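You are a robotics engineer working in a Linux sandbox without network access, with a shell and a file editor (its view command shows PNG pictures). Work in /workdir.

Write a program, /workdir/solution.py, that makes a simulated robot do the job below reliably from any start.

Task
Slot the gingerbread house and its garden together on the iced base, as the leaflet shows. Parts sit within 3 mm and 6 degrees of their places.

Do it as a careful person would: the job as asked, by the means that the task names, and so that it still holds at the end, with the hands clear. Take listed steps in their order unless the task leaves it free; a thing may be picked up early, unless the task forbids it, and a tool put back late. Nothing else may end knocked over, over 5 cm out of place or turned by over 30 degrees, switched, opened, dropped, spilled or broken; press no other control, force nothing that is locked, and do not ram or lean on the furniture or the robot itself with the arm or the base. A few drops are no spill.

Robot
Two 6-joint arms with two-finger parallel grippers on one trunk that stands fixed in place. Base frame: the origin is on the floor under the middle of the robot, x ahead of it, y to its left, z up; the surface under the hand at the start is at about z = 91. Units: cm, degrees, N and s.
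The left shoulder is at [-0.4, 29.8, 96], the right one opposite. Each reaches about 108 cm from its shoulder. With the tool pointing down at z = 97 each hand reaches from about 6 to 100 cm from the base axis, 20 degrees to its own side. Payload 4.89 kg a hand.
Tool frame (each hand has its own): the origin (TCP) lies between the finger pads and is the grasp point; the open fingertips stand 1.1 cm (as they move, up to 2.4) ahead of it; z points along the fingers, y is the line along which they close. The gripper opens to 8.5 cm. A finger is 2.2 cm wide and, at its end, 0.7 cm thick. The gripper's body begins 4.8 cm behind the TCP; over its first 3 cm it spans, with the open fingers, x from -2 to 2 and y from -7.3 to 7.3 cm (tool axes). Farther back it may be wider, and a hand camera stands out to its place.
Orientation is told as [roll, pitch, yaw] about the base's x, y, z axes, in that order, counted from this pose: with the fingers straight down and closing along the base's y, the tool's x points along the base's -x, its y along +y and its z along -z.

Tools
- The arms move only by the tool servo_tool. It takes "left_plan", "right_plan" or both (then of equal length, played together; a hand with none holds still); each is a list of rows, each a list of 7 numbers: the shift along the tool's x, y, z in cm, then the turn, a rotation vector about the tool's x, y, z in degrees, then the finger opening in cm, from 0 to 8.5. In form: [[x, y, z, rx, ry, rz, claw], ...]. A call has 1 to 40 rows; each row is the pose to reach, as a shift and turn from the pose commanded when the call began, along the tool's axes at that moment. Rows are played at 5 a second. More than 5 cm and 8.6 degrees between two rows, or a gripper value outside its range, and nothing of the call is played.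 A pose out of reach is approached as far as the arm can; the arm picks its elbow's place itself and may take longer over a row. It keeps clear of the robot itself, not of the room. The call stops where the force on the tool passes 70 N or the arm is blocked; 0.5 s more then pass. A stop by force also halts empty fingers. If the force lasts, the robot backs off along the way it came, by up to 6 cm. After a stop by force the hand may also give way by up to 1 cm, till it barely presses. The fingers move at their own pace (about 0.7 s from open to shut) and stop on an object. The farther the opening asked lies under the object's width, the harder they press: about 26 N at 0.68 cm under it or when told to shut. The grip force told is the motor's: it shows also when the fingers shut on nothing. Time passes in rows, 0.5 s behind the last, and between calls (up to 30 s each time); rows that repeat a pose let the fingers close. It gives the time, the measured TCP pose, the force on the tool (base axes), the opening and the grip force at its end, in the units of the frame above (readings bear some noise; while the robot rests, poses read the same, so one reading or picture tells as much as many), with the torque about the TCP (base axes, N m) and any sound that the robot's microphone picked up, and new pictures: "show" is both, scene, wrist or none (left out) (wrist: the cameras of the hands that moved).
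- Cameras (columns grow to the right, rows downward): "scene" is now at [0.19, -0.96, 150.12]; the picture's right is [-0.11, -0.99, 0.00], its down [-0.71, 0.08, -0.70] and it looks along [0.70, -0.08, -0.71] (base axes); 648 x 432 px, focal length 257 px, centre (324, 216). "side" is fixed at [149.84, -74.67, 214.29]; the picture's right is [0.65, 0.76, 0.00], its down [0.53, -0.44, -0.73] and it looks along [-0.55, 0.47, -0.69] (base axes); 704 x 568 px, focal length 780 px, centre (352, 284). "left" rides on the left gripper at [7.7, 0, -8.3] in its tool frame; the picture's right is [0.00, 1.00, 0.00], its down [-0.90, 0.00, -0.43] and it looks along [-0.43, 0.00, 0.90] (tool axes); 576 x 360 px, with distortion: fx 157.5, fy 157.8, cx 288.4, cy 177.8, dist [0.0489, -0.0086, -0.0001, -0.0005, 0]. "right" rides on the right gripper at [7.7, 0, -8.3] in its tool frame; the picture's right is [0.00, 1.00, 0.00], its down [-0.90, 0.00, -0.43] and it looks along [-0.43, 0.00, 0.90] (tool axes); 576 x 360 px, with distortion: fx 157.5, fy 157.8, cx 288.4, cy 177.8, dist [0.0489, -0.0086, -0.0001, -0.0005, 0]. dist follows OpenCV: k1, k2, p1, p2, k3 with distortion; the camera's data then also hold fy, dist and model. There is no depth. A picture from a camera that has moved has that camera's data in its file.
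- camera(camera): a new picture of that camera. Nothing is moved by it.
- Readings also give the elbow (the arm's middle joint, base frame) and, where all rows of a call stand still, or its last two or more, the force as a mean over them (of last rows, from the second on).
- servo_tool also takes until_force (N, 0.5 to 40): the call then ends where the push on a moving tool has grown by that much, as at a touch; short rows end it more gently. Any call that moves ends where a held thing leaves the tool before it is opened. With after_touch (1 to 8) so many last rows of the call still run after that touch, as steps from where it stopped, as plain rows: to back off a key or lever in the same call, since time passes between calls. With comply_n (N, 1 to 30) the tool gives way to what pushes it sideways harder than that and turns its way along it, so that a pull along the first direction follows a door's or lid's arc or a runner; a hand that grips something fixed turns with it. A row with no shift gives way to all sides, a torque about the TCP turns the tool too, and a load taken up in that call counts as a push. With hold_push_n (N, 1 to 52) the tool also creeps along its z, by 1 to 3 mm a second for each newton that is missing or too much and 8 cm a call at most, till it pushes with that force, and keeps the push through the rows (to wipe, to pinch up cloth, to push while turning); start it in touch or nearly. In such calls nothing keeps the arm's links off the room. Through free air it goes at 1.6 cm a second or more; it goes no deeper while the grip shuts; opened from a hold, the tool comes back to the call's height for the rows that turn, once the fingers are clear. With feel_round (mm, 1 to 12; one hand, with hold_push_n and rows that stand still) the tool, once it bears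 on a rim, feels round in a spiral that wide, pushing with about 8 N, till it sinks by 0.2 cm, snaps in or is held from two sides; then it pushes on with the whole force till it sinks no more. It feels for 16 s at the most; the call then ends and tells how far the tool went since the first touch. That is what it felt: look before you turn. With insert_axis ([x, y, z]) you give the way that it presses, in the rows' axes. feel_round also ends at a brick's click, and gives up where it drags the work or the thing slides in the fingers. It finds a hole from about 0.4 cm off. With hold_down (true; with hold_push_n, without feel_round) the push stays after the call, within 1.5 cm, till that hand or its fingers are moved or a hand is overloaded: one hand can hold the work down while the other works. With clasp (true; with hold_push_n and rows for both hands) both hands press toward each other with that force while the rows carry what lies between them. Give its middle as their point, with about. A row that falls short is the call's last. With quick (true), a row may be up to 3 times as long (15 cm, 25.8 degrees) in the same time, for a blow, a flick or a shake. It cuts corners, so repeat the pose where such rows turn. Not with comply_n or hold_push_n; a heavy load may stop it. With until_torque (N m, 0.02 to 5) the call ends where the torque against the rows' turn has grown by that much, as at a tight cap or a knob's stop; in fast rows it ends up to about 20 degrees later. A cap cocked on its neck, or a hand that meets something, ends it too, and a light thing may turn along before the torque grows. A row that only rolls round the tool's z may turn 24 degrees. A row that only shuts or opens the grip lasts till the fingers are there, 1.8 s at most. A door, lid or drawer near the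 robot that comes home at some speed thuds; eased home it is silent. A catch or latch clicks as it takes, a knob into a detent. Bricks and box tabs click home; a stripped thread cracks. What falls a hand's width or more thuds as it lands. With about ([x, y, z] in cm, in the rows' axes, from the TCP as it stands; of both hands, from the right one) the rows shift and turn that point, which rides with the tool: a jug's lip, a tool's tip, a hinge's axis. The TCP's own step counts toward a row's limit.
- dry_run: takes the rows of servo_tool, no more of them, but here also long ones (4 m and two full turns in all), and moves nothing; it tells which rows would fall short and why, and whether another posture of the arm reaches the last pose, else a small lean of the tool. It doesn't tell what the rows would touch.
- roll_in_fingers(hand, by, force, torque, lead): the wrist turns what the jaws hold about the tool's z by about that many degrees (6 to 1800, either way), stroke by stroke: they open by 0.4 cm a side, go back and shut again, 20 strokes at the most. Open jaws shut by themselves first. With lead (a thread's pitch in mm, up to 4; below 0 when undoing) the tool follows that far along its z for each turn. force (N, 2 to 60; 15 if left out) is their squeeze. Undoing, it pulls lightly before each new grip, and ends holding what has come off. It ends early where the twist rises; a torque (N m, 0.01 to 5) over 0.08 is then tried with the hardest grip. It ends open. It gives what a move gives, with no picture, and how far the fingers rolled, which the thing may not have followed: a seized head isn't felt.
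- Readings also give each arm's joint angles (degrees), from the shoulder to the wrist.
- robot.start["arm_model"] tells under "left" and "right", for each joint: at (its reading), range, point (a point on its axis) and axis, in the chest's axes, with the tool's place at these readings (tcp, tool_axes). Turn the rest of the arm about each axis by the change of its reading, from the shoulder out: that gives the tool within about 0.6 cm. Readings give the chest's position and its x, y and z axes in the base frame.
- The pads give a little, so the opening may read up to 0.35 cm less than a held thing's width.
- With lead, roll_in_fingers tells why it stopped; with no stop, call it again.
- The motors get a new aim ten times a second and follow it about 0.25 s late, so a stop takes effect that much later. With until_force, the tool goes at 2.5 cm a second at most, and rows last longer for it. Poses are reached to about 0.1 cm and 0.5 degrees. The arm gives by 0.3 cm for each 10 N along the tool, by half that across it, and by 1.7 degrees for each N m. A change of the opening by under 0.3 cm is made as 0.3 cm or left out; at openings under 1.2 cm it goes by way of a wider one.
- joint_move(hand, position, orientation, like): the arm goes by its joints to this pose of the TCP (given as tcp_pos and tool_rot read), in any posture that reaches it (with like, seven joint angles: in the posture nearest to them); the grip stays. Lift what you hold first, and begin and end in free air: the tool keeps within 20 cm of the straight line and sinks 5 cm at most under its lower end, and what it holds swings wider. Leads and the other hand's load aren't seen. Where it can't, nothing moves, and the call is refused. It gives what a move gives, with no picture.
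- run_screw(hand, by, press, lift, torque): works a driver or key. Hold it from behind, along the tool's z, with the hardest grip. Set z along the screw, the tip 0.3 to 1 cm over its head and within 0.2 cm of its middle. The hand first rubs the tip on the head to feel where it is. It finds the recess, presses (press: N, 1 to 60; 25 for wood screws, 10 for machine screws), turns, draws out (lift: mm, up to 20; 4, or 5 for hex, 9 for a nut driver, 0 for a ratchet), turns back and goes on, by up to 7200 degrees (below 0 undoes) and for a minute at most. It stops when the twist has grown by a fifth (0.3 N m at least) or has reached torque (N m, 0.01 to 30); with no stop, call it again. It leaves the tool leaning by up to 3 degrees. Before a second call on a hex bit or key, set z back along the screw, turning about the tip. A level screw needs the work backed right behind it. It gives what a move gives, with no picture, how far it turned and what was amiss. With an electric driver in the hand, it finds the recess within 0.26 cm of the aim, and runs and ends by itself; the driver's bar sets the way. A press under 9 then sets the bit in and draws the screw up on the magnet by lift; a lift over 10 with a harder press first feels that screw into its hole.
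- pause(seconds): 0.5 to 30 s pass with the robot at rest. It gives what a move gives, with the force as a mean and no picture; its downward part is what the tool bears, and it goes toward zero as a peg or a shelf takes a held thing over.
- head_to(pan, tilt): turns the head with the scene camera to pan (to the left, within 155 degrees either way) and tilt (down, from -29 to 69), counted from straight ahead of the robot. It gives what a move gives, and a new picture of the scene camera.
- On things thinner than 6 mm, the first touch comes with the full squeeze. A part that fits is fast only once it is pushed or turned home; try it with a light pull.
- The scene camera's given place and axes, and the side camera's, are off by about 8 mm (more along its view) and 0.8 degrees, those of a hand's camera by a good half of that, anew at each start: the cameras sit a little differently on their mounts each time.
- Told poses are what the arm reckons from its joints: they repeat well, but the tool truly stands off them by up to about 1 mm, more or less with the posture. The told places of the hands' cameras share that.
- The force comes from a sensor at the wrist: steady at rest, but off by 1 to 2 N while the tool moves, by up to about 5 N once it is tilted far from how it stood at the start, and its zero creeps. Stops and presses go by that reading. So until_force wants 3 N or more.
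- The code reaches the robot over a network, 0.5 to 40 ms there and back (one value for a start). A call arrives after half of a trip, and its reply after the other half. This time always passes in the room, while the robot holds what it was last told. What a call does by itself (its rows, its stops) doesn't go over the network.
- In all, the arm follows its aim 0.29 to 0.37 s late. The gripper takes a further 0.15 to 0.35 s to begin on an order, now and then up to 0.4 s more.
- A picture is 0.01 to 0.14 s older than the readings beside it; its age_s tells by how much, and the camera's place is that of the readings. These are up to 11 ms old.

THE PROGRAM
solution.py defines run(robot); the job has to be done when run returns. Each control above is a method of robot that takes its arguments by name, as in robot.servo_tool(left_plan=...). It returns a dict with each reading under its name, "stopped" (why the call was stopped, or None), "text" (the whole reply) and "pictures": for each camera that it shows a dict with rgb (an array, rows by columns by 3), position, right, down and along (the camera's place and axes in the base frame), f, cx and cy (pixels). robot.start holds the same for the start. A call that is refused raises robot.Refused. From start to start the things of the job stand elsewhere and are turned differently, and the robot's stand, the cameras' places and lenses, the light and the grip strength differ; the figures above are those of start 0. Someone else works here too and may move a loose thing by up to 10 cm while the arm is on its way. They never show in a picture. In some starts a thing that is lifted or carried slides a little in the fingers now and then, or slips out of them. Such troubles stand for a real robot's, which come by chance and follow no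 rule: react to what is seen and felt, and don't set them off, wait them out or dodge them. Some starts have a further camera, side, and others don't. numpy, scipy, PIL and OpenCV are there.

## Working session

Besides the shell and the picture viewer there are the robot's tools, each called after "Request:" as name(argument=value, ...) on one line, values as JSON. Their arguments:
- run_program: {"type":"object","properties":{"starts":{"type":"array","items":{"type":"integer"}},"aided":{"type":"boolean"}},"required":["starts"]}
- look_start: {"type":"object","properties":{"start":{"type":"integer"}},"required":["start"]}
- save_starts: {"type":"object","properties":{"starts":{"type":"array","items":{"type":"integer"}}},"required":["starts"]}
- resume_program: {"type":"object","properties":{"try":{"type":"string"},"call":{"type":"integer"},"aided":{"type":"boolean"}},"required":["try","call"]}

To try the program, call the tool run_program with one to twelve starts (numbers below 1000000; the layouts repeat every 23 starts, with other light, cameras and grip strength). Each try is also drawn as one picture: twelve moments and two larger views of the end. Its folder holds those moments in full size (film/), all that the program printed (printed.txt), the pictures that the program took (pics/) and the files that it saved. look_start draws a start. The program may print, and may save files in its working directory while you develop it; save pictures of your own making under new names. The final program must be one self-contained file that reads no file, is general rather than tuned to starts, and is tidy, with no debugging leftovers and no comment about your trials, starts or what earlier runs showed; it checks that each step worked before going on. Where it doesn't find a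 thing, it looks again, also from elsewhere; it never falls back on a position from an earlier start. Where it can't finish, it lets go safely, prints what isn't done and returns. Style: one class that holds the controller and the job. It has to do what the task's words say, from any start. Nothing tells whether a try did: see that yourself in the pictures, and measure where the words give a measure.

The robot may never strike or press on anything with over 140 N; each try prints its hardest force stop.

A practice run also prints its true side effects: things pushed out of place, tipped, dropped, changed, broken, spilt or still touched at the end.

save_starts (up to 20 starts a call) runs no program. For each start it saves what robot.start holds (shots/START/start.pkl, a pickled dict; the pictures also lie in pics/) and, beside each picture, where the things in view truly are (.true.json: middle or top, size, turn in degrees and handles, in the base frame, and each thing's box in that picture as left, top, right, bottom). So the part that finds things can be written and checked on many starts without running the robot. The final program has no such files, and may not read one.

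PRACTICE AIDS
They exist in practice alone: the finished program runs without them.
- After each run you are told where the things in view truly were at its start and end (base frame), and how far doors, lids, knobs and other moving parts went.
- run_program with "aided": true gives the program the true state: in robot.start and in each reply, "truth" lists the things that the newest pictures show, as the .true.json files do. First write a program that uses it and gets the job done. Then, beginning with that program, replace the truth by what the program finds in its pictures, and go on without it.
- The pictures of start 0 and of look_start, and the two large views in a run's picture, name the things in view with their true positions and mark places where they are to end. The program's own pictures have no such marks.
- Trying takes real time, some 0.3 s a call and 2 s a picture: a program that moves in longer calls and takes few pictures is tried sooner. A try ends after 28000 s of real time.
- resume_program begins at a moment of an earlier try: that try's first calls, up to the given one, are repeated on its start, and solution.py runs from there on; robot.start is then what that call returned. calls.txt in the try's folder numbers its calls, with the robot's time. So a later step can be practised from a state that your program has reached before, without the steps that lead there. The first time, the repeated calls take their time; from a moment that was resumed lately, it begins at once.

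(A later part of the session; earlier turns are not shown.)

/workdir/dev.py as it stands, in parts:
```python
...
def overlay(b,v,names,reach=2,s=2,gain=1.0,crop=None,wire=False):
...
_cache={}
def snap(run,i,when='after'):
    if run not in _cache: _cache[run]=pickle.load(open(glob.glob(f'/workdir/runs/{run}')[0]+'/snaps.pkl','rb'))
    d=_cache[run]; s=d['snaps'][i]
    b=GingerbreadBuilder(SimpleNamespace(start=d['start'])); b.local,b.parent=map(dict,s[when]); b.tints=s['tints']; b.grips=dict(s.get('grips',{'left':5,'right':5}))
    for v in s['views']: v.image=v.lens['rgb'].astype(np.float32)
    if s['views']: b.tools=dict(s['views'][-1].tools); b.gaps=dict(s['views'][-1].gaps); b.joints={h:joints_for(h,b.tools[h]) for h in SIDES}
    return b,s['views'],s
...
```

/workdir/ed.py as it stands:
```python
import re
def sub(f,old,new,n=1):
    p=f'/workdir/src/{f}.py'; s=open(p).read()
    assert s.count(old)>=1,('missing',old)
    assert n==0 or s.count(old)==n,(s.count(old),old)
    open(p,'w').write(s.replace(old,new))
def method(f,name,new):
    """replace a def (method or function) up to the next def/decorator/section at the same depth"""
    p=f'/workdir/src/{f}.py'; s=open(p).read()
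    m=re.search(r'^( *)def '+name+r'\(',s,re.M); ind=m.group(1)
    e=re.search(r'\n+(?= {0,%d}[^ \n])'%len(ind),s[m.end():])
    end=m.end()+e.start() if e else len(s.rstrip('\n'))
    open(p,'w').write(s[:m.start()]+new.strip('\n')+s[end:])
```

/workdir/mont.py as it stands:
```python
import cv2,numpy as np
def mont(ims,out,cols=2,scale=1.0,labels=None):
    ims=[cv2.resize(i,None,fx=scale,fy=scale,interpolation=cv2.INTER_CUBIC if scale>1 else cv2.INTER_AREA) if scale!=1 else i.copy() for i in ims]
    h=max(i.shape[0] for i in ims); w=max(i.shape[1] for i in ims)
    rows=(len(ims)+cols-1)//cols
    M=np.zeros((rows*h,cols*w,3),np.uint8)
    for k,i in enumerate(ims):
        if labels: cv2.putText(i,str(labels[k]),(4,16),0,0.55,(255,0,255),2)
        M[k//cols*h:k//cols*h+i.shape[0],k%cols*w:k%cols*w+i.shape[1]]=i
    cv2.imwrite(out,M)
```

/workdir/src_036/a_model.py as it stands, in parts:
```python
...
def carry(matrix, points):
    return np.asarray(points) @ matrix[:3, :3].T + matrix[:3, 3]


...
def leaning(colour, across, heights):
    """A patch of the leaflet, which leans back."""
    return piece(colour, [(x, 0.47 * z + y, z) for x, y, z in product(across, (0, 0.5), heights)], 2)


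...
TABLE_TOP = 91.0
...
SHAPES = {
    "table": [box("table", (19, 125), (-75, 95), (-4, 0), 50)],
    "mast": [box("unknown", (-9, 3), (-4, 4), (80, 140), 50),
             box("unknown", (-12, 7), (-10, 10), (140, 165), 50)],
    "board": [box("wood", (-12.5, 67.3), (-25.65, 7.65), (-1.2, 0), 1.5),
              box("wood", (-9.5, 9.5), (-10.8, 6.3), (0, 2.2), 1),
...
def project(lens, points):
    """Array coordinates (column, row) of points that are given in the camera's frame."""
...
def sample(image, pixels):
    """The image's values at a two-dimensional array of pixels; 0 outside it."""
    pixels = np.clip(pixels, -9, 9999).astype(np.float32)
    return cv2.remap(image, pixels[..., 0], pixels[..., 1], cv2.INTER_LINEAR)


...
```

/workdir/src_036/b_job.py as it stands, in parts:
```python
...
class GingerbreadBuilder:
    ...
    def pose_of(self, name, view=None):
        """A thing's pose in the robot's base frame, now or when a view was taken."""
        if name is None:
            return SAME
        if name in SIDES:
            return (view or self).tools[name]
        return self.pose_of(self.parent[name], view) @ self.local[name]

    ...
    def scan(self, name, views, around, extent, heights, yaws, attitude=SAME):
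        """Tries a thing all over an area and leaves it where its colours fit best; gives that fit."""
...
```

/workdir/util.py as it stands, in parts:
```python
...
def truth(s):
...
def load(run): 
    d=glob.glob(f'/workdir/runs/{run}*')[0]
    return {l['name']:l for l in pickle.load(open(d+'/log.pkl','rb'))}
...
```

```bash
cd /workdir && cat src/a_model.py | sed -n 1,300p
```

```text
"""Slots the gingerbread house and its garden together on the iced base.

Every thing is modelled as a set of convex pieces. The same models serve to find the things in
the pictures, to measure their poses by their edges, and to keep the hands clear of them.
Lengths are in cm, angles in degrees, forces in N. A pose is a 4 x 4 matrix.
"""
from collections import namedtuple
from functools import lru_cache
from itertools import chain, islice, product
from types import SimpleNamespace

import cv2
import numpy as np
from numpy.linalg import inv, norm
from scipy.sparse.csgraph import dijkstra
from scipy.spatial import ConvexHull
from scipy.spatial.distance import cdist
from scipy.spatial.transform import Rotation

# ---------------------------------------------------------------- poses

X, Y, UP = np.eye(3)


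def pose(shift=(0, 0, 0), turn=(0, 0, 0)):
    """The pose with this shift and this rotation vector."""
    matrix = np.eye(4)
    matrix[:3, :3] = cv2.Rodrigues(np.radians(np.array(turn, float)))[0]
    matrix[:3, 3] = shift
    return matrix


def step(numbers):
    return pose(numbers[:3], numbers[3:6])


def numbers_of(matrix):
    """The shift and the rotation vector of a pose, as six numbers."""
    return np.r_[matrix[:3, 3], Rotation.from_matrix(matrix[:3, :3]).as_rotvec(degrees=True)]


def carry(matrix, points):
    return np.asarray(points) @ matrix[:3, :3].T + matrix[:3, 3]


def unit(vectors):
    return vectors / (norm(vectors, axis=-1, keepdims=True) + 1e-12)


def from_axes(origin, z_axis, y_hint):
    """The pose with this z axis whose y axis is nearest to the hint."""
    z = unit(np.array(z_axis, float))
    x = unit(np.cross(y_hint, z))
    return np.vstack([np.c_[x, np.cross(z, x), z, origin], [0, 0, 0, 1]])


def angle(a, b):
    return np.degrees(np.arccos(np.clip(unit(a) @ unit(b), -1, 1)))


def turn_onto(a, b):
    """The least turn that takes one direction onto another."""
    return pose(turn=unit(np.cross(a, b)) * angle(a, b))


def ramp(value, zero_at, one_at):
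    return np.clip((value - zero_at) / (one_at - zero_at), 0, 1)


SAME = pose()
HALF_TURN = pose(turn=(0, 0, 180))
FINGERS_DOWN = pose(turn=(0, 180, 0))

# ---------------------------------------------------------------- shapes

COLOURS = {
    "table": (130, 124, 112), "wood": (112, 92, 66), "white": (135, 133, 130),
    "hole": (42, 34, 26), "ginger": (96, 55, 28), "green": (30, 68, 38), "pink": (135, 95, 104),
    "red": (112, 32, 31), "yellow": (128, 100, 23), "stick": (148, 146, 143),
    "black": (30, 29, 28), "paper": (135, 133, 130), "shade": (95, 92, 88), "room": (90, 90, 90), "unknown": (0, 0, 0)}
COLOUR_NUMBER = {name: number for number, name in enumerate(COLOURS)}
UNMEASURED = [COLOUR_NUMBER[name] for name in ("paper", "shade", "wood", "unknown")]
ANY_BRIGHTNESS = [COLOUR_NUMBER[name] for name in ("room", "yellow")]
LOG_COLOUR = np.log(np.array(list(COLOURS.values())) + 6.0)


def piece(colour, corners, spacing=0.35):
    """A convex piece: its planes, and points along its edges with their directions."""
    corners = np.unique(np.round(corners, 5), axis=0)
    planes = np.unique(ConvexHull(corners).equations.round(4) + 0.0, axis=0)
    lies_on = (np.abs(corners @ planes[:, :3].T + planes[:, 3]) < 3e-3).astype(int)
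    points, directions = [], []
    for i, j in np.argwhere(np.triu(lies_on @ lies_on.T >= 2, 1)):
        edge = corners[j] - corners[i]
        if norm(edge) > 0.05:
            count = int(np.ceil(norm(edge) / spacing))
            points += [corners[i] + edge * (k + 0.5) / count for k in range(count)]
            directions += [unit(edge)] * count
    low, high = corners.min(0), corners.max(0)
    bounds = np.r_[np.c_[np.eye(3), -high], np.c_[-np.eye(3), low]]
    return SimpleNamespace(
        colour=COLOUR_NUMBER[colour], corners=corners, planes=np.r_[planes, bounds],
        low=low, high=high, centre=(low + high) / 2, radius=norm(high - low) / 2,
        points=np.array(points), directions=np.array(directions))


def box(colour, x, y, z, spacing=0.35):
    return piece(colour, list(product(x, y, z)), spacing)


def plate(colour, middle, *sides):
    """A plate 0.8 thick from convex outlines (x, z): one across its middle, the others mirrored."""
    outlines = [middle + [(-x, z) for x, z in middle]]
    outlines += [[(sign * x, z) for x, z in side] for side in sides for sign in (1, -1)]
    return [piece(colour, [(x, y, z) for x, z in outline for y in (-0.4, 0.4)])
            for outline in outlines]


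def rod(colour, radius, span, at=SAME, spacing=0.35):
    """A round rod along z."""
    turns = np.arange(16) * np.pi / 8
    ring = 1.013 * radius * np.c_[np.cos(turns), np.sin(turns)]
    return piece(colour, carry(at, [(x, y, z) for x, y in ring for z in span]), spacing)


def directions_all_round(count):
    z = np.linspace(-1, 1, 2 * count + 1)[1::2]
    turns = np.arange(count) * np.pi * (3 - np.sqrt(5))
    return np.c_[np.sqrt(1 - z * z) * np.cos(turns), np.sqrt(1 - z * z) * np.sin(turns), z]


def marking(x, y, length, width=0.9, z=0):
    """The mouth of a slot."""
    return box("hole", (x - length / 2, x + length / 2), (y - width / 2, y + width / 2),
               (z - 0.01, z + 0.01), max(0.25, length / 20))


def leaning(colour, across, heights):
    """A patch of the leaflet, which leans back."""
    return piece(colour, [(x, 0.47 * z + y, z) for x, y, z in product(across, (0, 0.5), heights)], 2)


def lollipop(colour):
    """Its origin is the middle of the ball; the stick points along -z."""
    return [piece(colour, 1.215 * directions_all_round(110)), rod("paper", 0.27, (-STICK, -1.1), spacing=0.2)]


TABLE_TOP = 91.0
BOARD_TOP = 92.2
BASE_TOP = 94.6
STICK = 5.2
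ALONG_X = pose(turn=(0, 90, 0))
GABLE_SIDES = ([(4.55, 0), (5.45, 0), (5.45, 3), (4.55, 3)],
               [(5.45, 0), (6.9, 0), (6.9, 5), (5.45, 6.45)],
               [(6.9, 0), (8, 0), (8, 5.05), (7.47, 5.57), (6.9, 5)])
TREE_TIERS = ([(0.45, 0.8), (3.2, 0.8), (2.05, 3.4), (0.45, 3.4)],
              [(0.45, 3.4), (2.6, 3.4), (1.35, 5.8), (0.45, 5.8)])

# A plate's origin is where its middle meets the top of the base; the base's is on its top.
SHAPES = {
    "table": [box("table", (19, 125), (-75, 95), (-4, 0), 50)],
    "mast": [box("unknown", (-9, 3), (-4, 4), (80, 140), 50),
             box("unknown", (-12, 7), (-10, 10), (140, 165), 50)],
    "board": [box("wood", (-12.5, 67.3), (-25.65, 7.65), (-1.2, 0), 1.5),
              box("wood", (-9.5, 9.5), (-10.8, 6.3), (0, 2.2), 1),
              box("wood", (45.5, 64.5), (-9.05, 6.75), (0, 2.2), 1),
              *[box("wood", (x - 0.5, x + 0.5), (-13.4, -11.4), (0, 1), 1) for x in (51, 59)],
              *[marking(0, y, 16.3 if y >= 0 else 13.1, z=2.2) for y in (-9, -4.5, 0, 4.5)],
              *[marking(x, y, 6.8, z=2.2) for x, y in product((50, 60), (-3.2, 1, 5.2))],
              *[marking(x, -7.6, 0.66, 0.66, 2.2) for x in (51.5, 58.5)]],
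    "leaflet": [leaning("white", (-21, 21), (0, 26.7)), leaning("hole", (-19.7, 10.6), (24.5, 26.1)),
                *[leaning("ginger", (x - 1.6, x + 1.6), (z - 1.2, z + 1.2))
                  for x, z in ((-5.2, 20.8), (5.2, 20.8), (15.4, 20.8), (-2.4, 5.6), (11.2, 5.6))]],
    "base": [box("white", (-14, 14), (-11, 11), (-0.02, 0), 1.2),
             box("shade", (-14, 14), (-11, 11), (-2.1, -0.02), 1.5),
             box("unknown", (-14.5, 14.5), (-11.5, 11.5), (-2.4, -2.1), 1.5),
             marking(-4.5, 8.5, 5.1), marking(-7.5, -0.5, 2.5), marking(-1.5, -0.5, 2.5),
             marking(9.5, 5.5, 2.5), marking(9.5, -4.5, 2.5),
             marking(-10.1, -9.2, 3.7), marking(1.1, -9.2, 3.7),
             marking(-8.5, -5.5, 0.66, 0.66), marking(-0.5, -5.5, 0.66, 0.66),
             *[rod("hole", 0.68, (-0.01, 0.03), pose((-4.5, -2.2 - 1.95 * k, 0)))
               for k in range(5)]],
    "door gable": plate("ginger", [(1.5, 5.1), (1.5, 10.4), (0, 11.9)],
                        [(1.5, 0), (4.55, 0), (4.55, 7.35), (1.5, 10.4)],
                        [(0, 5.1), (1.5, 4.3), (1.5, 5.1)],
                        [(1.8, 0), (1.8, -1.2), (4.2, -1.2), (4.2, 0)], *GABLE_SIDES),
    "window gable": plate("ginger", [(4.55, 0), (4.55, 7.35), (0, 11.9)],
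                          [(0, 0), (0, -1.2), (2.5, -1.2), (2.5, 0)], *GABLE_SIDES),
    "wall": plate("ginger", [(6.4, 3), (6.4, 6)], [(0, 0), (4.05, 0), (4.05, 3), (0, 3)],
                  [(4.95, 0), (6.4, 0), (6.4, 3), (4.95, 3)]),
    "lower tree half": plate("green", [(0.45, -1.2), (0.45, 3.8)], *TREE_TIERS,
                             [(0.45, -1.2), (1.2, -1.2), (1.2, 0.8), (0.45, 0.8)],
                             [(0.45, 5.8), (1.85, 5.8), (1.06, 7.5), (0.45, 7.5)]),
    "pointed tree half": plate("green", [(1.85, 5.8), (0, 9.8)], *TREE_TIERS,
                               [(0.45, 0), (1.2, 0), (1.2, 0.8), (0.45, 0.8)],
                               [(0, 3.8), (0.45, 3.8), (0.45, 5.8), (0, 5.8)]),
    "fence": plate("ginger", [(0.6, 0), (0.6, 2.7), (0, 3.3)],
                   [(0, 0), (0, -1.2), (1.8, -1.2), (1.8, 0)],
                   *[[(x - 0.6, 0), (x + 0.6, 0), (x + 0.6, 2.7), (x, 3.3), (x - 0.6, 2.7)]
                     for x in (1.2, 2.4)]),
    "roof": [box("ginger", (-4.9, 4.9), (-6.5, 6.5), (-0.4, 0.4), 0.5), rod("pink", 1, (0.4, 2.2))],
    "candy stick": [rod("red" if k % 2 else "stick", 0.6,
                        (11 * k / 15 - 5.5, 11 * (k + 1) / 15 - 5.5), ALONG_X) for k in range(15)],
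    "red lollipop": lollipop("red"),
    "yellow lollipop": lollipop("yellow"),
}


@lru_cache(maxsize=None)
def gripped_roof(yaw, force):
    """A roof gives a little between pads that close square to this direction."""
    turn = pose(turn=(0, 0, yaw))
    squash = turn @ np.diag([1, 0.985 - 0.004 * force, 1, 1]) @ inv(turn)
    return [piece(list(COLOURS)[p.colour], carry(squash, p.corners)) for p in SHAPES["roof"]]


# ---------------------------------------------------------------- the robot

SIDES = {"left": 1, "right": -1}
UPPER_ARM, FOREARM, SIDE_STEP, WRIST_STEP, HAND_LENGTH = 42.5, 39.2, 13.4, 10.0, 24.21
SHOULDER, ARM_RADIUS = np.array([6.0, -42.0, 96.0]), 6.0
JOINT_RANGE = np.array([(-24.5, 110), (-60, 100), (16, 150), (-55, 260), (22, 158), (-168, 168)])
STEPS = np.array([0.1, 0.1, 0.1, 0.5, 0.5, 0.5])  # the arm moves by whole steps of this size


def other(hand):
    return "left" if hand == "right" else "right"


def finger_tip(gap):
    """How far the finger tips stand ahead of the TCP."""
    return np.sqrt(5.7 ** 2 - (gap / 2 - 0.6) ** 2) - 3.3


@lru_cache(maxsize=None)
def gripper(gap):
    """The pieces of a hand and its camera at this opening, in its tool frame."""
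    g, tip = gap / 2, finger_tip(gap)
    links = [("black", 1.1, [(g, tip), (g + 0.72, tip), (g + 0.72, tip - 3.8), (g, tip - 3.8)]),
             ("unknown", 1.1, [(g + 0.7, tip - 0.65), (g + 1.45, tip - 0.9),
                               (g + 1.45, tip - 4), (g + 0.7, tip - 4)]),
             ("unknown", 1.4, [(g, tip - 3.8), (g + 1.45, tip - 3.9), (g + 3.1, tip - 4.6),
                               (g + 3.1, tip - 6), (g, tip - 6.3)]),
             ("unknown", 1.4, [(g + 3.1, tip - 4.6), (6.4 + 0.2 * g, -6.6 - 0.5 * g),
                               (6.4 + 0.2 * g, -8.5 - 0.4 * g), (3, -10), (g + 1.5, tip - 6)]),
             ("unknown", 2.0, [(g, tip - 4.9), (g + 1.4, tip - 4.9), (2, -10), (0.6, -10)])]
    pieces = [piece(colour, [(x, sign * y, z) for y, z in outline for x in (-half, half)], 0.5)
              for colour, half, outline in links for sign in (1, -1)]
    palm = [(x, sign * y, z) for half, y, z in ((1.9, 2.8, -4.8), (3.2, 4, -7), (3.8, 4, -9.3))
            for x in (-half, half) for sign in (1, -1)]
    return pieces + [piece("unknown", palm, 0.7), rod("unknown", 4, (-19, -9.3), spacing=2),
                     box("unknown", (-6.2, -3.5), (-2, 2), (-12.5, -8), 0.7),
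                     box("unknown", (4, 9.7), (-2.4, 2.4), (-12, -7.8), 0.7)]


@lru_cache(maxsize=None)
def gripper_points(gap):
    """Points all over a hand, each with the room that it is to keep."""
    points = np.vstack([array for p in gripper(gap) for array in (p.points, p.corners)])
    return np.c_[points, np.clip(0.08 * (finger_tip(gap) - 2 - points[:, 2]), 0, 1)]


def mirrored(matrix, hand):
    """The left arm is the mirror image of the right one."""
    mirror = np.diag([1.0, -SIDES[hand], 1, 1])
    return mirror @ matrix @ mirror


def shoulder_of(hand):
    return SHOULDER * (1, -SIDES[hand], 1)


def joints_for(hand, tool):
    """The six joint angles for a tool pose, or None where they are out of the working range."""
    x, _, z, tcp = mirrored(tool, hand)[:3].T
    wrist = tcp - HAND_LENGTH * z - SHOULDER
    if norm(wrist[:2]) < 1.5 * SIDE_STEP:
        return None
    swing = np.arctan2(wrist[1], wrist[0]) - np.arcsin(SIDE_STEP / norm(wrist[:2]))
    ahead = np.array([np.cos(swing), np.sin(swing), 0])
    aside = np.array([-ahead[1], ahead[0], 0])
    link = unit(np.cross(z, aside))
    end = wrist - WRIST_STEP * link
    out, up = end @ ahead, end[2]
    cosine = (out ** 2 + up ** 2 - UPPER_ARM ** 2 - FOREARM ** 2) / (2 * UPPER_ARM * FOREARM)
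    elbow = np.arccos(np.clip(cosine, -1, 1))
    lift = np.arctan2(out, up) - np.arctan2(FOREARM * np.sin(elbow), UPPER_ARM + FOREARM * cosine)
    pitch = lift + elbow + np.arctan2(link[2], link @ ahead)
    roll = np.arctan2(np.cross(-link, x) @ z, -link @ x)
    joints = np.degrees([swing, lift, elbow, pitch, np.arccos(z @ aside), roll])
    return joints if np.all((joints > JOINT_RANGE[:, 0]) & (joints < JOINT_RANGE[:, 1])) else None


def arm_at(hand, joints):
    """The tool pose at these joint angles, and balls (x, y, z, radius) that enclose the arm."""
    swing, lift, elbow, pitch, tilt, roll = np.radians(joints)
    ahead = np.array([np.cos(swing), np.sin(swing), 0])
    aside = np.array([-ahead[1], ahead[0], 0])
    upper, fore, link = (np.sin(a) * ahead + np.cos(a) * UP
                         for a in (lift, lift + elbow, lift + elbow - pitch + np.pi / 2))
```

```bash
cd /workdir && cat util.py | head -40; python3 -c "
from util import *
t=truth(11)
print([k for k in (t if isinstance(t,dict) else [x.get('name') for x in t])])
"; ./lg 036_start11 0 20 | head; grep "leaflet" runs/0[23]*/log.txt | awk '{print $1,$6,$7,$8,$9,$10,$11}' | cut -c1-90 | sort -t_ -k2 -u | head -40
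```

```text
import json,glob,pickle,numpy as np
def truth(s):
    d={}
    out=[]
    seen=set()
    for f in sorted(glob.glob(f'/workdir/shots/{s}/pics/*.true.json')):
        for t in json.load(open(f))['things']:
            k=(t['name'],tuple(t['centre']))
            if k not in seen:
                seen.add(k); out.append(t)
    return sorted(out,key=lambda t:t['name'])
def start(s): return pickle.load(open(f'/workdir/shots/{s}/start.pkl','rb'))
import cv2
def load(run): 
    d=glob.glob(f'/workdir/runs/{run}*')[0]
    return {l['name']:l for l in pickle.load(open(d+'/log.pkl','rb'))}
def proj(p,X):
    d=np.atleast_2d(X)-p['position']
    x=d@p['right']/(d@p['along']); y=d@p['down']/(d@p['along'])
    if 'dist' in p:
        k1,k2,p1,p2,k3=p['dist']; r2=x*x+y*y; k=1+k1*r2+k2*r2**2+k3*r2**3
        x,y=x*k+2*p1*x*y+p2*(r2+2*x*x),y*k+p1*(r2+2*y*y)+2*p2*x*y
    return np.stack([p['cx']+p['f']*x,p['cy']+p.get('fy',p['f'])*y],-1)
def ortho(p,O,U,V,ur,vr,s=40,grid=True,gain=1.0):
    u=np.arange(ur[0],ur[1],1/s); v=np.arange(vr[1],vr[0],-1/s)
    X=np.array(O)+u[None,:,None]*np.array(U)+v[:,None,None]*np.array(V)
    uv=proj(p,X.reshape(-1,3)).reshape(len(v),len(u),2).astype(np.float32)-0.5
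    im=cv2.remap(np.ascontiguousarray(p['rgb'][:,:,::-1]),uv[...,0],uv[...,1],cv2.INTER_CUBIC)
    im=np.clip(im*float(gain),0,255).astype(np.uint8)
    if grid:
        o=im.copy()
        for a in range(int(np.ceil(ur[0])),int(ur[1])+1):
            x=int(round((a-ur[0])*s)); cv2.line(o,(x,0),(x,im.shape[0]),(255,255,0),1); cv2.putText(im,str(a),(x+2,12),0,0.4,(0,0,255),1)
        for a in range(int(np.ceil(vr[0])),int(vr[1])+1):
            y=int(round((vr[1]-a)*s)); cv2.line(o,(0,y),(im.shape[1],y),(255,255,0),1); cv2.putText(im,str(a),(2,y-2),0,0.4,(0,0,255),1)
        im=cv2.addWeighted(im,0.75,o,0.25,0)
    return im
from scipy.spatial.transform import Rotation as Rot
def fixcam(p,v):
    R=np.stack([p['right'],p['down'],p['along']],1); R2=R@Rot.from_rotvec(v[3:],degrees=True).as_matrix()
['candy stick', 'door gable', 'gingerbread fence', 'gingerbread fence', 'gingerbread roof', 'gingerbread roof', 'gingerbread wall', 'gingerbread wall', 'iced base', 'lower tree half', 'lower tree half', 'pointed tree half', 'pointed tree half', 'red lollipop', 'window gable', 'yellow lollipop']
16 calibrate left True mid [49.85 1.35 93.4 ] yaw 69.4 tilt 4.3 
runs/034_start0/log.txt: 0.42 mid [ 94.12 22. 104.35]
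runs/034_start1/log.txt: 0.40 mid [103.72 38.4 104.35] yaw
runs/034_start10/log.txt: 0.44 mid [ 93.32 36.4 104.35]
runs/036_start11/log.txt: 0.36 mid [ 84.52 56. 104.35]
runs/030_start11/log.txt: 0.36 mid [ 97.72 16. 104.35]
runs/029_start11/log.txt: 0.36 mid [ 97.72 16.4 104.35]
runs/031_start12/log.txt: 0.38 mid [ 90.12 36.8 104.35]
runs/028_start12/log.txt: 0.39 mid [ 90.52 36.8 104.35]
runs/029_start13/log.txt: 0.39 mid [ 86.92 54.4 104.35]
runs/027_start14/log.txt: 0.41 mid [ 82.92 56. 104.35]
runs/024_start14/log.txt: 0.43 mid [ 88.92 16.4 104.35]
runs/034_start15/log.txt: 0.36 mid [ 86.12 57.2 104.35]
runs/031_start16/log.txt: 0.34 mid [ 96.12 20.8 104.35]
runs/034_start2/log.txt: 0.41 mid [ 98.12 22.8 104.35]
runs/036_start2/log.txt: 0.42 mid [ 98.52 22.8 104.35]
runs/027_start20/log.txt: 0.35 mid [ 96.92 40.4 104.35]
runs/024_start20/log.txt: 0.35 mid [ 97.32 40.4 104.35]
runs/032_start21/log.txt: 0.37 mid [ 98.92 33.6 104.35]
runs/036_start21/log.txt: 0.38 mid [ 98.92 33.6 104.35]
runs/024_start3/log.txt: 0.41 mid [ 95.72 40. 104.35]
runs/036_start3/log.txt: 0.41 mid [ 96.12 40. 104.35]
runs/029_start4/log.txt: 0.37 mid [ 92.12 40.4 104.35]
runs/030_start4/log.txt: 0.38 mid [ 92.52 40.4 104.35]
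runs/030_start5/log.txt: 0.35 mid [ 92.52 29.6 104.35]
runs/029_start5/log.txt: 0.38 mid [ 83.32 55.2 104.35]
runs/036_start6/log.txt: 0.39 mid [101.32 34. 104.35] yaw
runs/029_start6/log.txt: 0.40 mid [102.12 34. 104.35] yaw
runs/027_start7/log.txt: 0.39 mid [ 96.52 11.6 104.35]
runs/027_start8/log.txt: 0.47 mid [ 92.52 44. 104.35]
runs/028_start8/log.txt: 0.47 mid [ 92.92 43.6 104.35]
runs/024_start8/log.txt: 0.49 mid [ 92.92 43.6 104.35]
runs/030_start9/log.txt: 0.37 mid [ 83.32 50. 104.35]
runs/029_start9/log.txt: 0.39 mid [ 83.32 50. 104.35]
```

View /workdir/runs/036_start11/film.png

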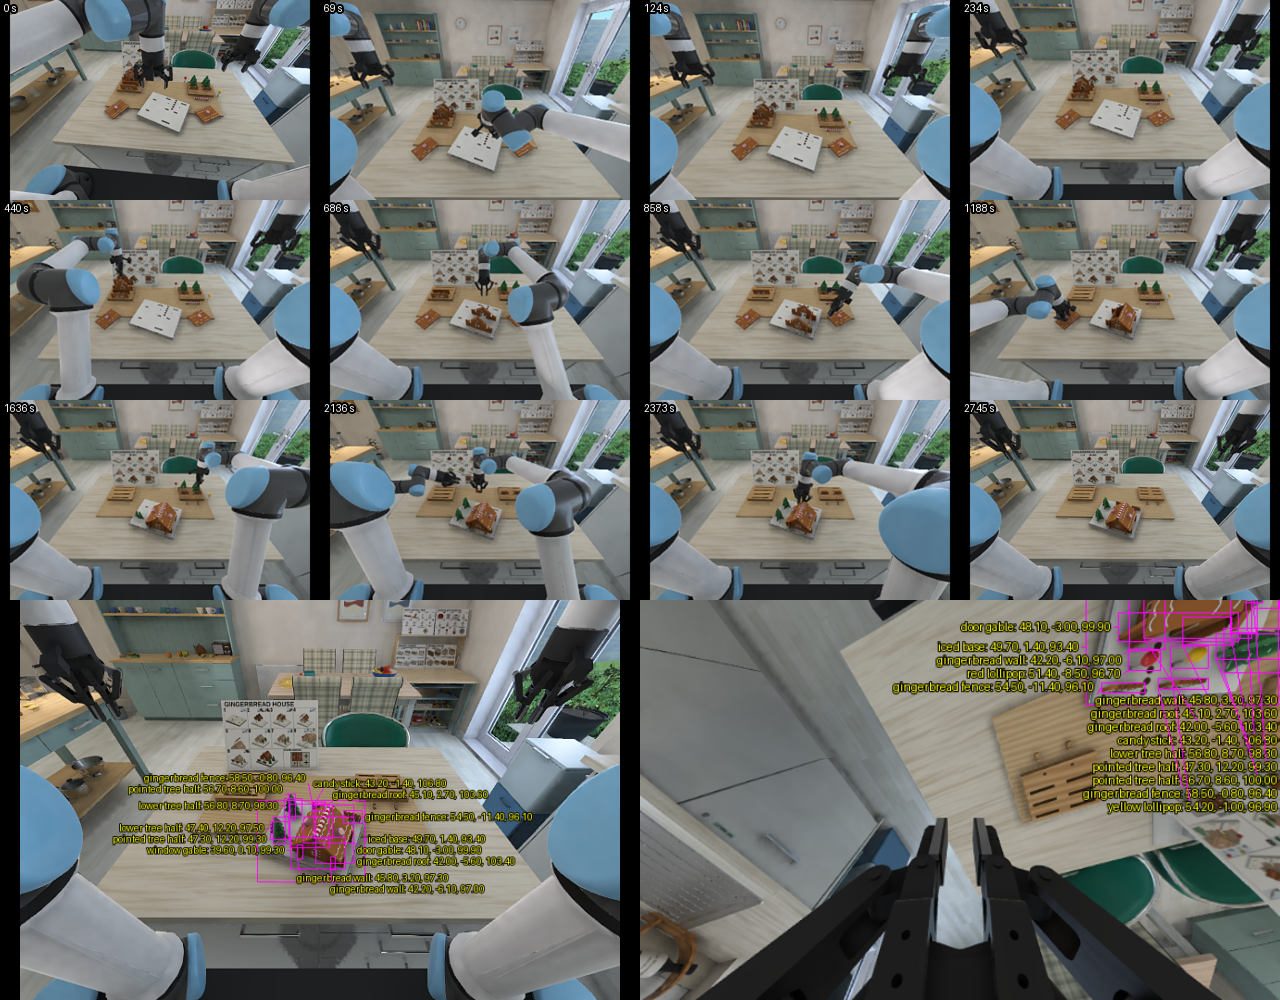

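```bash
cd /workdir && sed -n 300,449p src/a_model.py | sed -n '/^def colour_maps/,/^def [a-z]*_[a-z]*(.*XXX/p' | head -40; sed -n '/best = (-np.inf,)/,/def varied/p' src/b_job.py; cat > t49.py <<'E'
from dev import *
import os
out=[]
for d in sorted(glob.glob('runs/0[23]*')):
    if not os.path.exists(d+'/snaps.pkl'): continue
    try: S=pickle.load(open(d+'/snaps.pkl','rb'))
    except Exception: continue
    for i,s in enumerate(S['snaps'][:4]):
        if s['what']=='scan' and s['args']==['leaflet']:
            out.append((d[5:],dict(start=S['start'],snaps=[s])))
print(len(out)); pickle.dump(out,open('leaf.pkl','wb'))
print([o[0] for o in out])
E
python3 t49.py
```

```text
def colour_maps(image):
    """For each telling colour, how much each pixel looks like it (0 to 1)."""
    logs = np.log(cv2.GaussianBlur(image, (0, 0), 0.7) + 4)
    warm, sunny = logs[..., 0] - logs[..., 1], logs[..., 1] - logs[..., 2]
    light = logs[..., 1] - np.percentile(logs[..., 1], 90)
    around = cv2.morphologyEx(logs, cv2.MORPH_CLOSE, np.ones((13, 13)))
    white = ramp(around[..., 0] - around[..., 2], 0.3, 0.15) * ramp(
        around[..., 1] - np.percentile(logs[..., 1], 90), -0.7, -0.4)

    def without_icing(share):
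        return cv2.morphologyEx(share, cv2.MORPH_CLOSE, np.ones((7, 7)))

    return {
        "ginger": without_icing(ramp(warm, 0.28, 0.42) * ramp(sunny - 0.35 * warm, 0, 0.15)
                                * ramp(sunny - warm, 0.75, 0.5)),
        "green": without_icing(ramp(warm, -0.15, -0.4) * ramp(sunny, 0.2, 0.4)),
        "pink": ramp(warm, 0.1, 0.2) * ramp(warm, 0.7, 0.5) * ramp(sunny, 0.08, -0.02)
        * ramp(light, -1.3, -0.9),
        "red": ramp(warm, 0.4, 0.7) * ramp(sunny - 0.35 * warm, 0.1, -0.05),
        "yellow": ramp(sunny - warm, 0.4, 0.7) * ramp(warm, -0.05, 0.08) * ramp(light, -1.4, -1),
        "hole": ramp(around[..., 1] - logs[..., 1], 0.12, 0.6) * white,
        "white": white * ramp(around[..., 1] - logs[..., 1], 0.3, 0.1)}


def find_edges(image, pixels, normals, colours, reach):
    """Looks along each normal for the step from the first of its two colours to the second.

    Gives how far from the pixel the step lies, and whether there is one.
    """
    half = int(np.clip(reach, 3, 7))
    places = np.arange(-2 * reach - 7, 2 * reach + 8) / 2
    profiles = sample(image, pixels[:, None] + places[:, None] * normals[:, None])
    soften = np.eye(3) - 0.22
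    expected = (LOG_COLOUR[colours[:, 1]] - LOG_COLOUR[colours[:, 0]]) @ soften
    expected -= np.isin(colours, ANY_BRIGHTNESS).any(1, keepdims=True) * expected.mean(1, keepdims=True)
    size = norm(expected, axis=1, keepdims=True) + 1e-6
    sums = np.cumsum(np.log(profiles + 6) @ soften, axis=1)
    sums = np.concatenate([np.zeros_like(sums[:, :1]), sums], axis=1)
    at = np.arange(7, len(places) - 7)
    steps = (sums[:, at + half + 1] - sums[:, at + 1] - sums[:, at] + sums[:, at - half]) / half
        best = (-np.inf,)
        for height, yaw in product(heights, yaws):
            score = np.zeros((rows, columns), np.float32)
            for colour, points, weight in probes:
                for x, y, z in carry(pose((0, 0, height), (0, 0, yaw)), points):
                    i, j = border + round(x / cell), border + round(y / cell)
                    score += weight * layer(colour, round(z * 2) / 2)[i:i + rows, j:j + columns]
            if score.max() > best[0]:
                best = score.max(), pose((*places[score.argmax()], height), (0, 0, yaw))
        self.put(name, best[1] @ attitude)
        return best[0]

    def tumble(self, name, views, doubt):
        """Tries a part in many poses about the one it has, and leaves it in the one that fits best.

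        The doubt tells how far it may be off, along its parent's axes and about them. Gives how well
        the part's colour fits there.
        """
        chance, centre = np.random.default_rng(0), np.mean(bounds_of(self.pieces_of(name)), axis=0)
        probes, sights = self.probes(name, [name]), self.sights(views, [name])
        parent = self.pose_of(self.parent[name])

        def scores(turns, middles):
            total = np.zeros(len(turns))
            for colour, points, weight in probes:
                points = middles[:, None] + (points - centre) @ turns.transpose(0, 2, 1)
                total -= (weight > 0) * ramp((points @ parent[2, :3]).min(1) + parent[2, 3], TABLE_TOP, 0) * 20
                for view, maps, mask in sights:
                    to_camera = inv(self.pose_of(view.camera, view)) @ self.pose_of(self.parent[name], view)
                    pixels = project(view.lens, carry(to_camera, points))
                    shown = np.where(mask > 0, maps[colour], 0.3).astype(np.float32)
                    total += weight * sample(shown, pixels).sum(1) / len(views)
            return total

        def varied(turns, middles, count, size):
35
['024_start14', '024_start20', '024_start3', '024_start8', '027_start14', '027_start20', '027_start7', '027_start8', '028_start12', '028_start8', '029_start11', '029_start13', '029_start4', '029_start5', '029_start6', '029_start9', '030_start11', '030_start4', '030_start5', '030_start9', '031_start12', '031_start16', '032_start16', '032_start21', '034_start0', '034_start1', '034_start10', '034_start15', '034_start2', '036_start11', '036_start16', '036_start2', '036_start21', '036_start3', '036_start6']
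```

```bash
cd /workdir && cat > t50.py <<'E'
from dev import *
import dev
L=pickle.load(open('leaf.pkl','rb'))
for n,d in L: dev._cache[n]=d
ims=[]
for n in ['034_start0','036_start11','034_start15','029_start13','027_start14','029_start9']:
    b,v,s=snap(n,0); ims.append(overlay(b,v[0],['leaflet'],s=2,wire=True)[60:460,150:800])
b,v,s=snap('027_start8',0); T=b.pose_of('leaflet')
u=np.arange(-24,24,1/20); z=np.arange(29,-2,-1/20)
P=np.stack(np.broadcast_arrays(u[None],0.47*z[:,None],z[:,None]),-1)
o=sample(v[0].image,project(v[0].lens,carry(inv(b.pose_of(v[0].camera,v[0]))@T,P)))
o=np.clip(o[:,:,::-1]*1.3,0,255).astype(np.uint8).copy()
for a in range(-24,25,4): cv2.putText(o,str(a),((a+24)*20,12),0,.4,(0,0,255)); cv2.line(o,((a+24)*20,0),((a+24)*20,20),(0,0,255))
for a in range(0,29,2): cv2.putText(o,str(a),(0,(29-a)*20),0,.4,(0,0,255)); cv2.line(o,(0,(29-a)*20),(30,(29-a)*20),(0,0,255))
cv2.imwrite('pics/leaf_ortho.png',o)
cv2.imwrite('pics/leaf.png',np.vstack([np.hstack(ims[i:i+2]) for i in (0,2,4)]))
E
python3 t50.py
```

```text
(no output)
```

View /workdir/pics/leaf.png

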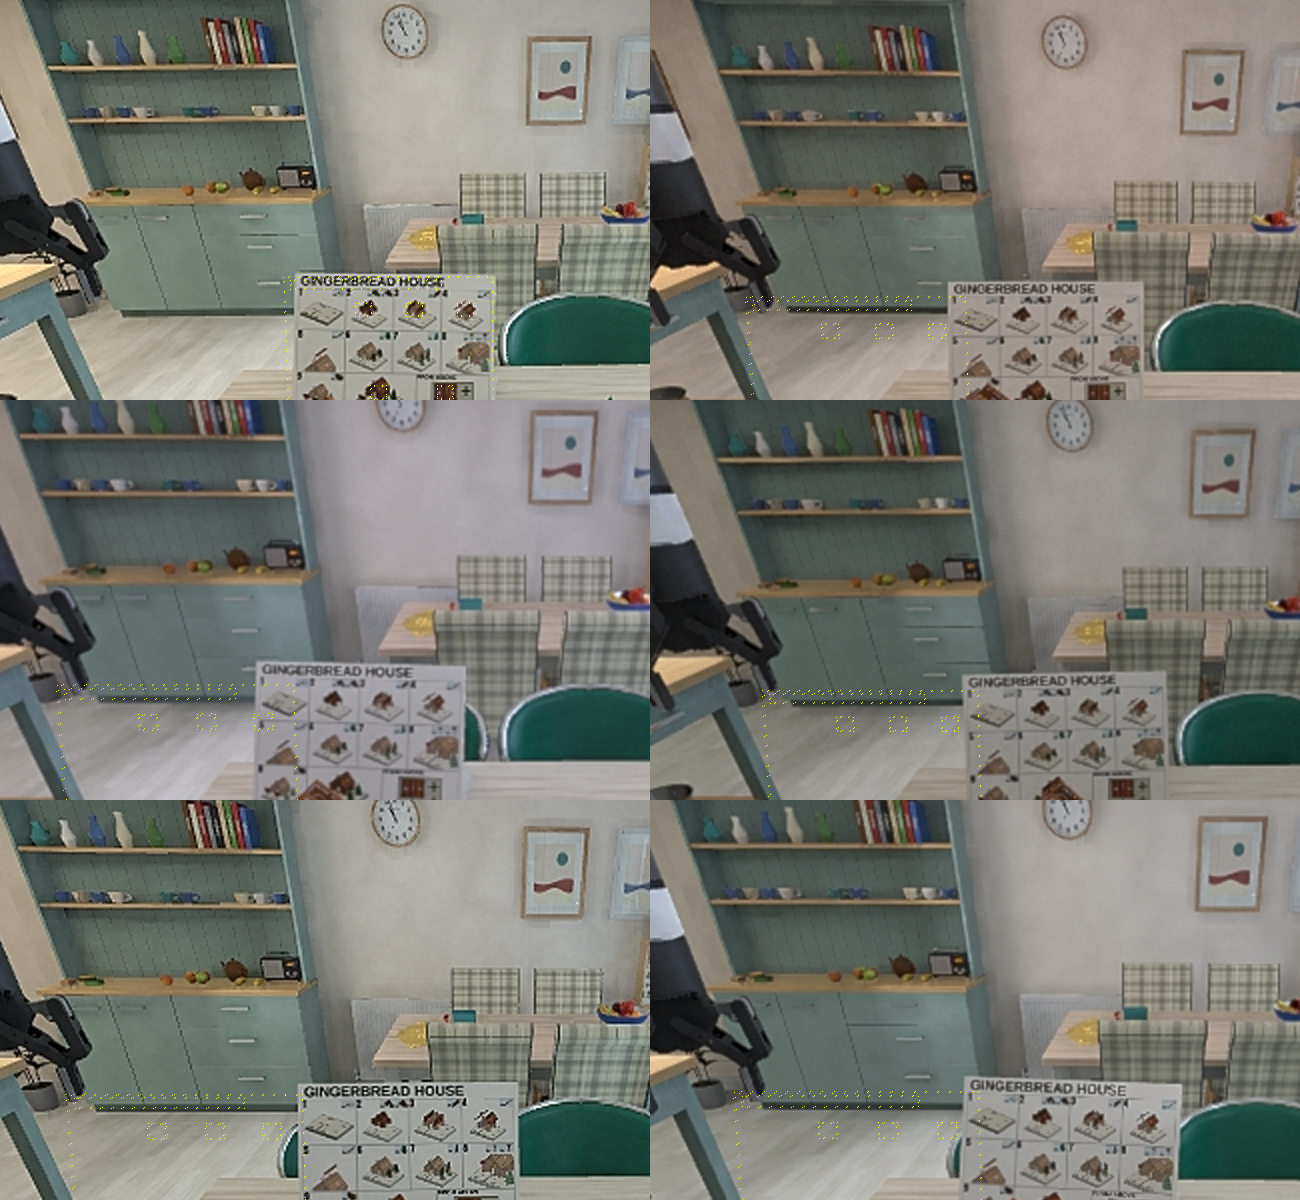

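View /workdir/pics/leaf_ortho.png

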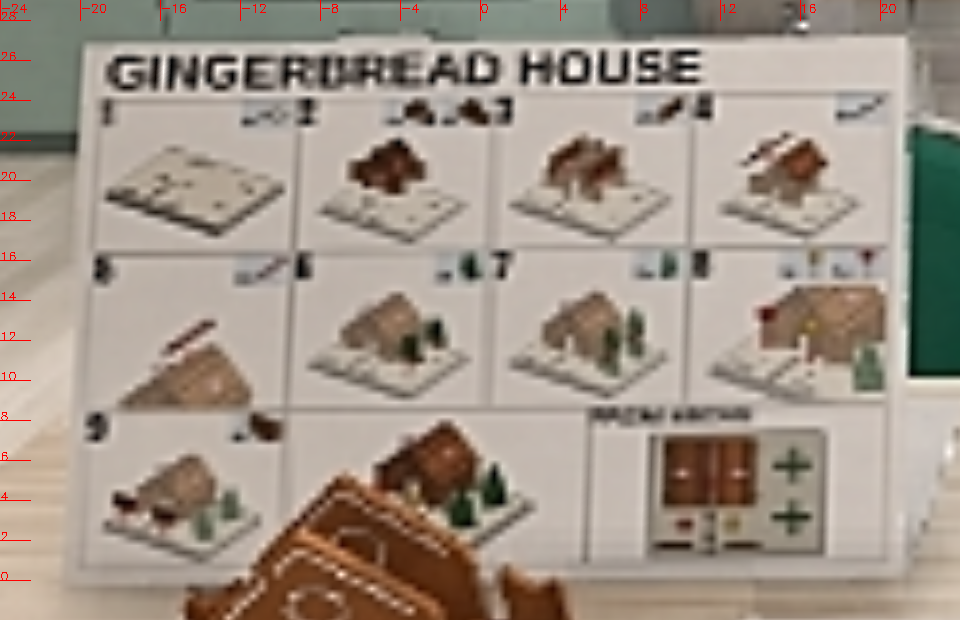

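```bash
cd /workdir && cat > t51.py <<'E'
from dev import *
import dev
L=pickle.load(open('leaf.pkl','rb'))
for n,d in L: dev._cache[n]=d
def patch(c,x,z,w=1.6,h=1.2): return leaning(c,(x-w,x+w),(z-h,z+h))
sheet=leaning("paper",(-21,21),(0,26.7)); title=leaning("hole",(-19.7,10.6),(24.5,26.1))
pics=((-5.2,20.8),(5.2,20.8),(15.4,20.8),(-2.4,5.6),(11.2,5.6))
V={'A':[sheet,title,*[patch('ginger',*p) for p in pics]],
   'B':[sheet,title,*[patch('hole',*p) for p in pics+((-4.5,12.5),(5,12.5))]],
   'C':[sheet,title,*[patch('hole',*p) for p in pics+((-4.5,12.5),(5,12.5))],*[patch('ginger',*p) for p in pics]]}
ims=[]
for n,_ in L:
    row=''
    for k,shape in V.items():
        SHAPES['leaflet']=shape
        b,v,s=snap(n,0)
        r=b.scan("leaflet",v,(90,34),(16,30),[TABLE_TOP],[-90]); row+='%s %.2f %5.1f %5.1f   '%(k,r,*b.pose_of('leaflet')[:2,3])
    print(n.ljust(12),row)
E
python3 t51.py | sort -t_ -k2
```

```text
034_start0   A 0.35  87.6  22.0   B 0.63  87.6  21.6   C 0.49  88.0  22.0   
034_start1   A 0.29  95.6  38.0   B 0.53  96.4  38.4   C 0.40  96.4  38.4   
034_start10  A 0.38  86.8  36.4   B 0.49  86.4  36.4   C 0.41  86.8  36.4   
029_start11  A 0.27  86.8  22.0   B 0.54  85.2  21.2   C 0.44  86.8  22.0   
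036_start11  A 0.27  87.6  22.0   B 0.55  86.0  21.2   C 0.44  86.8  21.6   
030_start11  A 0.29  87.2  22.0   B 0.55  86.0  21.2   C 0.44  86.8  22.0   
031_start12  A 0.28  83.6  36.8   B 0.53  82.4  35.6   C 0.44  83.6  36.4   
028_start12  A 0.30  84.4  36.4   B 0.52  82.4  35.6   C 0.45  83.6  36.4   
029_start13  A 0.23  87.2  16.4   B 0.55  88.0  17.6   C 0.36  88.0  17.2   
027_start14  A 0.38  82.4  17.2   B 0.65  80.8  16.8   C 0.49  82.0  17.2   
024_start14  A 0.38  82.4  17.2   B 0.66  80.8  17.2   C 0.47  81.6  17.2   
034_start15  A 0.21  89.6  28.0   B 0.55  89.2  27.2   C 0.36  89.6  27.6   
032_start16  A 0.21  82.8  35.6   B 0.45  80.4  35.2   C 0.32  81.2  35.6   
036_start16  A 0.21  82.8  35.6   B 0.46  80.4  35.2   C 0.32  81.2  35.6   
031_start16  A 0.21  82.8  35.6   B 0.48  80.4  35.2   C 0.33  81.2  35.6   
036_start2   A 0.38  94.0  22.8   B 0.66  92.0  22.4   C 0.52  93.6  22.8   
034_start2   A 0.40  94.0  22.8   B 0.64  92.4  22.4   C 0.52  93.2  22.8   
027_start20  A 0.25  90.0  40.4   B 0.62  90.8  40.8   C 0.43  90.8  40.4   
024_start20  A 0.25  90.4  40.4   B 0.62  90.8  40.8   C 0.44  90.8  40.8   
032_start21  A 0.27  91.6  33.2   B 0.60  92.0  33.6   C 0.43  91.6  33.6   
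036_start21  A 0.28  91.6  33.2   B 0.59  92.0  33.6   C 0.45  92.0  33.6   
036_start3   A 0.36  90.8  39.6   B 0.60  90.0  39.6   C 0.47  90.0  39.6   
024_start3   A 0.36  91.2  40.0   B 0.60  89.2  39.2   C 0.46  89.6  39.6   
029_start4   A 0.29  85.6  40.4   B 0.59  86.0  39.6   C 0.42  86.0  40.0   
030_start4   A 0.30  85.6  40.4   B 0.58  85.6  39.6   C 0.42  85.6  40.0   
029_start5   A 0.24  84.0  30.4   B 0.62  84.8  31.2   C 0.43  85.2  31.2   
030_start5   A 0.25  85.6  31.2   B 0.61  84.8  31.2   C 0.43  85.6  31.2   
036_start6   A 0.31  96.8  34.4   B 0.63  95.2  34.0   C 0.43  95.2  34.0   
029_start6   A 0.33  94.4  33.6   B 0.65  95.2  34.0   C 0.46  95.2  34.0   
027_start7   A 0.32  84.4  17.2   B 0.58  84.4  16.8   C 0.46  85.6  17.2   
027_start8   A 0.45  86.0  44.0   B 0.58  85.6  43.6   C 0.55  86.0  44.0   
024_start8   A 0.48  86.4  43.6   B 0.57  85.6  43.6   C 0.53  86.0  44.0   
028_start8   A 0.48  86.8  44.0   B 0.55  85.2  43.2   C 0.53  86.4  44.0   
029_start9   A 0.25  81.6  15.2   B 0.51  81.6  15.2   C 0.39  81.6  15.2   
030_start9   A 0.25  81.6  15.2   B 0.51  81.6  15.2   C 0.40  81.6  15.2   
```

```bash
cd /workdir && python3 - <<'E'
from ed import *
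sub('src/a_model.py','''    "leaflet": [leaning("white", (-21, 21), (0, 26.7)), leaning("hole", (-19.7, 10.6), (24.5, 26.1)),
                *[leaning("ginger", (x - 1.6, x + 1.6), (z - 1.2, z + 1.2))
                  for x, z in ((-5.2, 20.8), (5.2, 20.8), (15.4, 20.8), (-2.4, 5.6), (11.2, 5.6))]],''',
'''    "leaflet": [leaning("paper", (-21, 21), (0, 26.7)), leaning("hole", (-19.7, 10.6), (24.5, 26.1)),
                *[leaning("hole", (x - 1.6, x + 1.6), (z - 1.2, z + 1.2))
                  for x, z in ((-5.2, 20.8), (5.2, 20.8), (15.4, 20.8), (-4.5, 12.5), (5, 12.5),
                               (-2.4, 5.6), (11.2, 5.6))]],''')
E
./lg 036_start2 515 600 | grep -v "align\|measure_held.*True" | cut -c1-135; echo; ./lg 036_start2 715 745 | cut -c1-135
```

```text
520 recognise#110 pointed tree half 2 True off place [-0.04 0.06 0.01 0.42 0.12 -0.08] [0.7, 0.66, 0.51] 
520 assemble pointed tree half 2 ==== True (12s)
526 find_stick#112 red lollipop 2.06 [0.87 0.77 0.42] mid [85.59 -39.47 92. ] yaw -53.8 tilt 84.5 
526 recognise#113 red lollipop True mid [85.59 -39.47 92. ] yaw -53.8 tilt 84.5 [0.92, 1.0, 0.62] 
527 reach_for red lollipop NO GRASP 
528 set_fingers right ask 0.00 gap 0.00 grip 35.2 
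533 drag red lollipop right F [1.18 -0.84 -0.81] 
539 find_stick#115 red lollipop 2.31 [0.75 0.87 0.68] mid [86.4 -40.81 91.85] yaw -43.1 tilt 81.6 
539 recognise#116 red lollipop True mid [86.4 -40.81 91.85] yaw -43.1 tilt 81.6 [0.95, 1.0, 0.82] 
545 set_fingers right ask 1.95 gap 2.23 grip 6.5 
545 take red lollipop right True gap 2.23 grip 6.5 lean 15 joints [-12. 37. 76. 124. 82. 145.] F [0.17 -0.57 0.94] 
564 find_stick#117 red lollipop 3.27 [0.12 0. 0.51 0.61 0.7 0.57 0.76] [-0. 0. -0.06 0.26 -0.41 -0.38] 
564 measure_stick red lollipop True at [37.01 -14.98 99.01] way [0.89 0.2 0.4 ] (5s)
579 lower red lollipop height 1.14 F [-1.29 -2.3 1.39] grip 5.7 
591 lower red lollipop height 1.13 F [-1.6 -2.45 1.33] grip 5.6 
597 lower red lollipop height 1.12 F [-0.89 -2.59 1.47] grip 5.9 

715 recognise#148 fence 1 True off place [0.05 -0. 0.15 -0.48 0.01 -0.13] [1.0, 0.83, 0.77] 
715 assemble fence 1 ==== True (9s)
722 recognise#149 fence 2 True off rack [-0.02 0.03 0.03 -0.04 -0.06 -0.01] [0.69, 0.35, 0.72] 
725 take fence 2 right False gap 1.80 grip 0.1 lean 0 joints [-2. 30. 71. 100. 90. -93.] F [0.64 -0.85 -0.03] 
731 recognise#150 fence 2 True off rack [0.01 0.02 0.03 -0.06 -0.07 0.01] [0.56, 0.39, 0.78] 
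737 set_fingers right ask 0.60 gap 0.78 grip 5.9 
737 take fence 2 right True gap 0.78 grip 5.9 lean 0 joints [-2. 31. 76. 106. 90. -94.] F [0.23 -0.45 0.13] 
745 measure_held#152 fence 2 True slip [0.02 0. -0.15 -0. -0.55 0.01] [0.78, 0.77, 0.73] Traceback (most recent call last):
  File "<stdin>", line 2, in <module>
  File "/workdir/ed.py", line 3, in sub
    p=f'/workdir/src/{f}.py'; s=open(p).read()
                                ~~~~^^^
FileNotFoundError: [Errno 2] No such file or directory: '/workdir/src/src/a_model.py.py'
```

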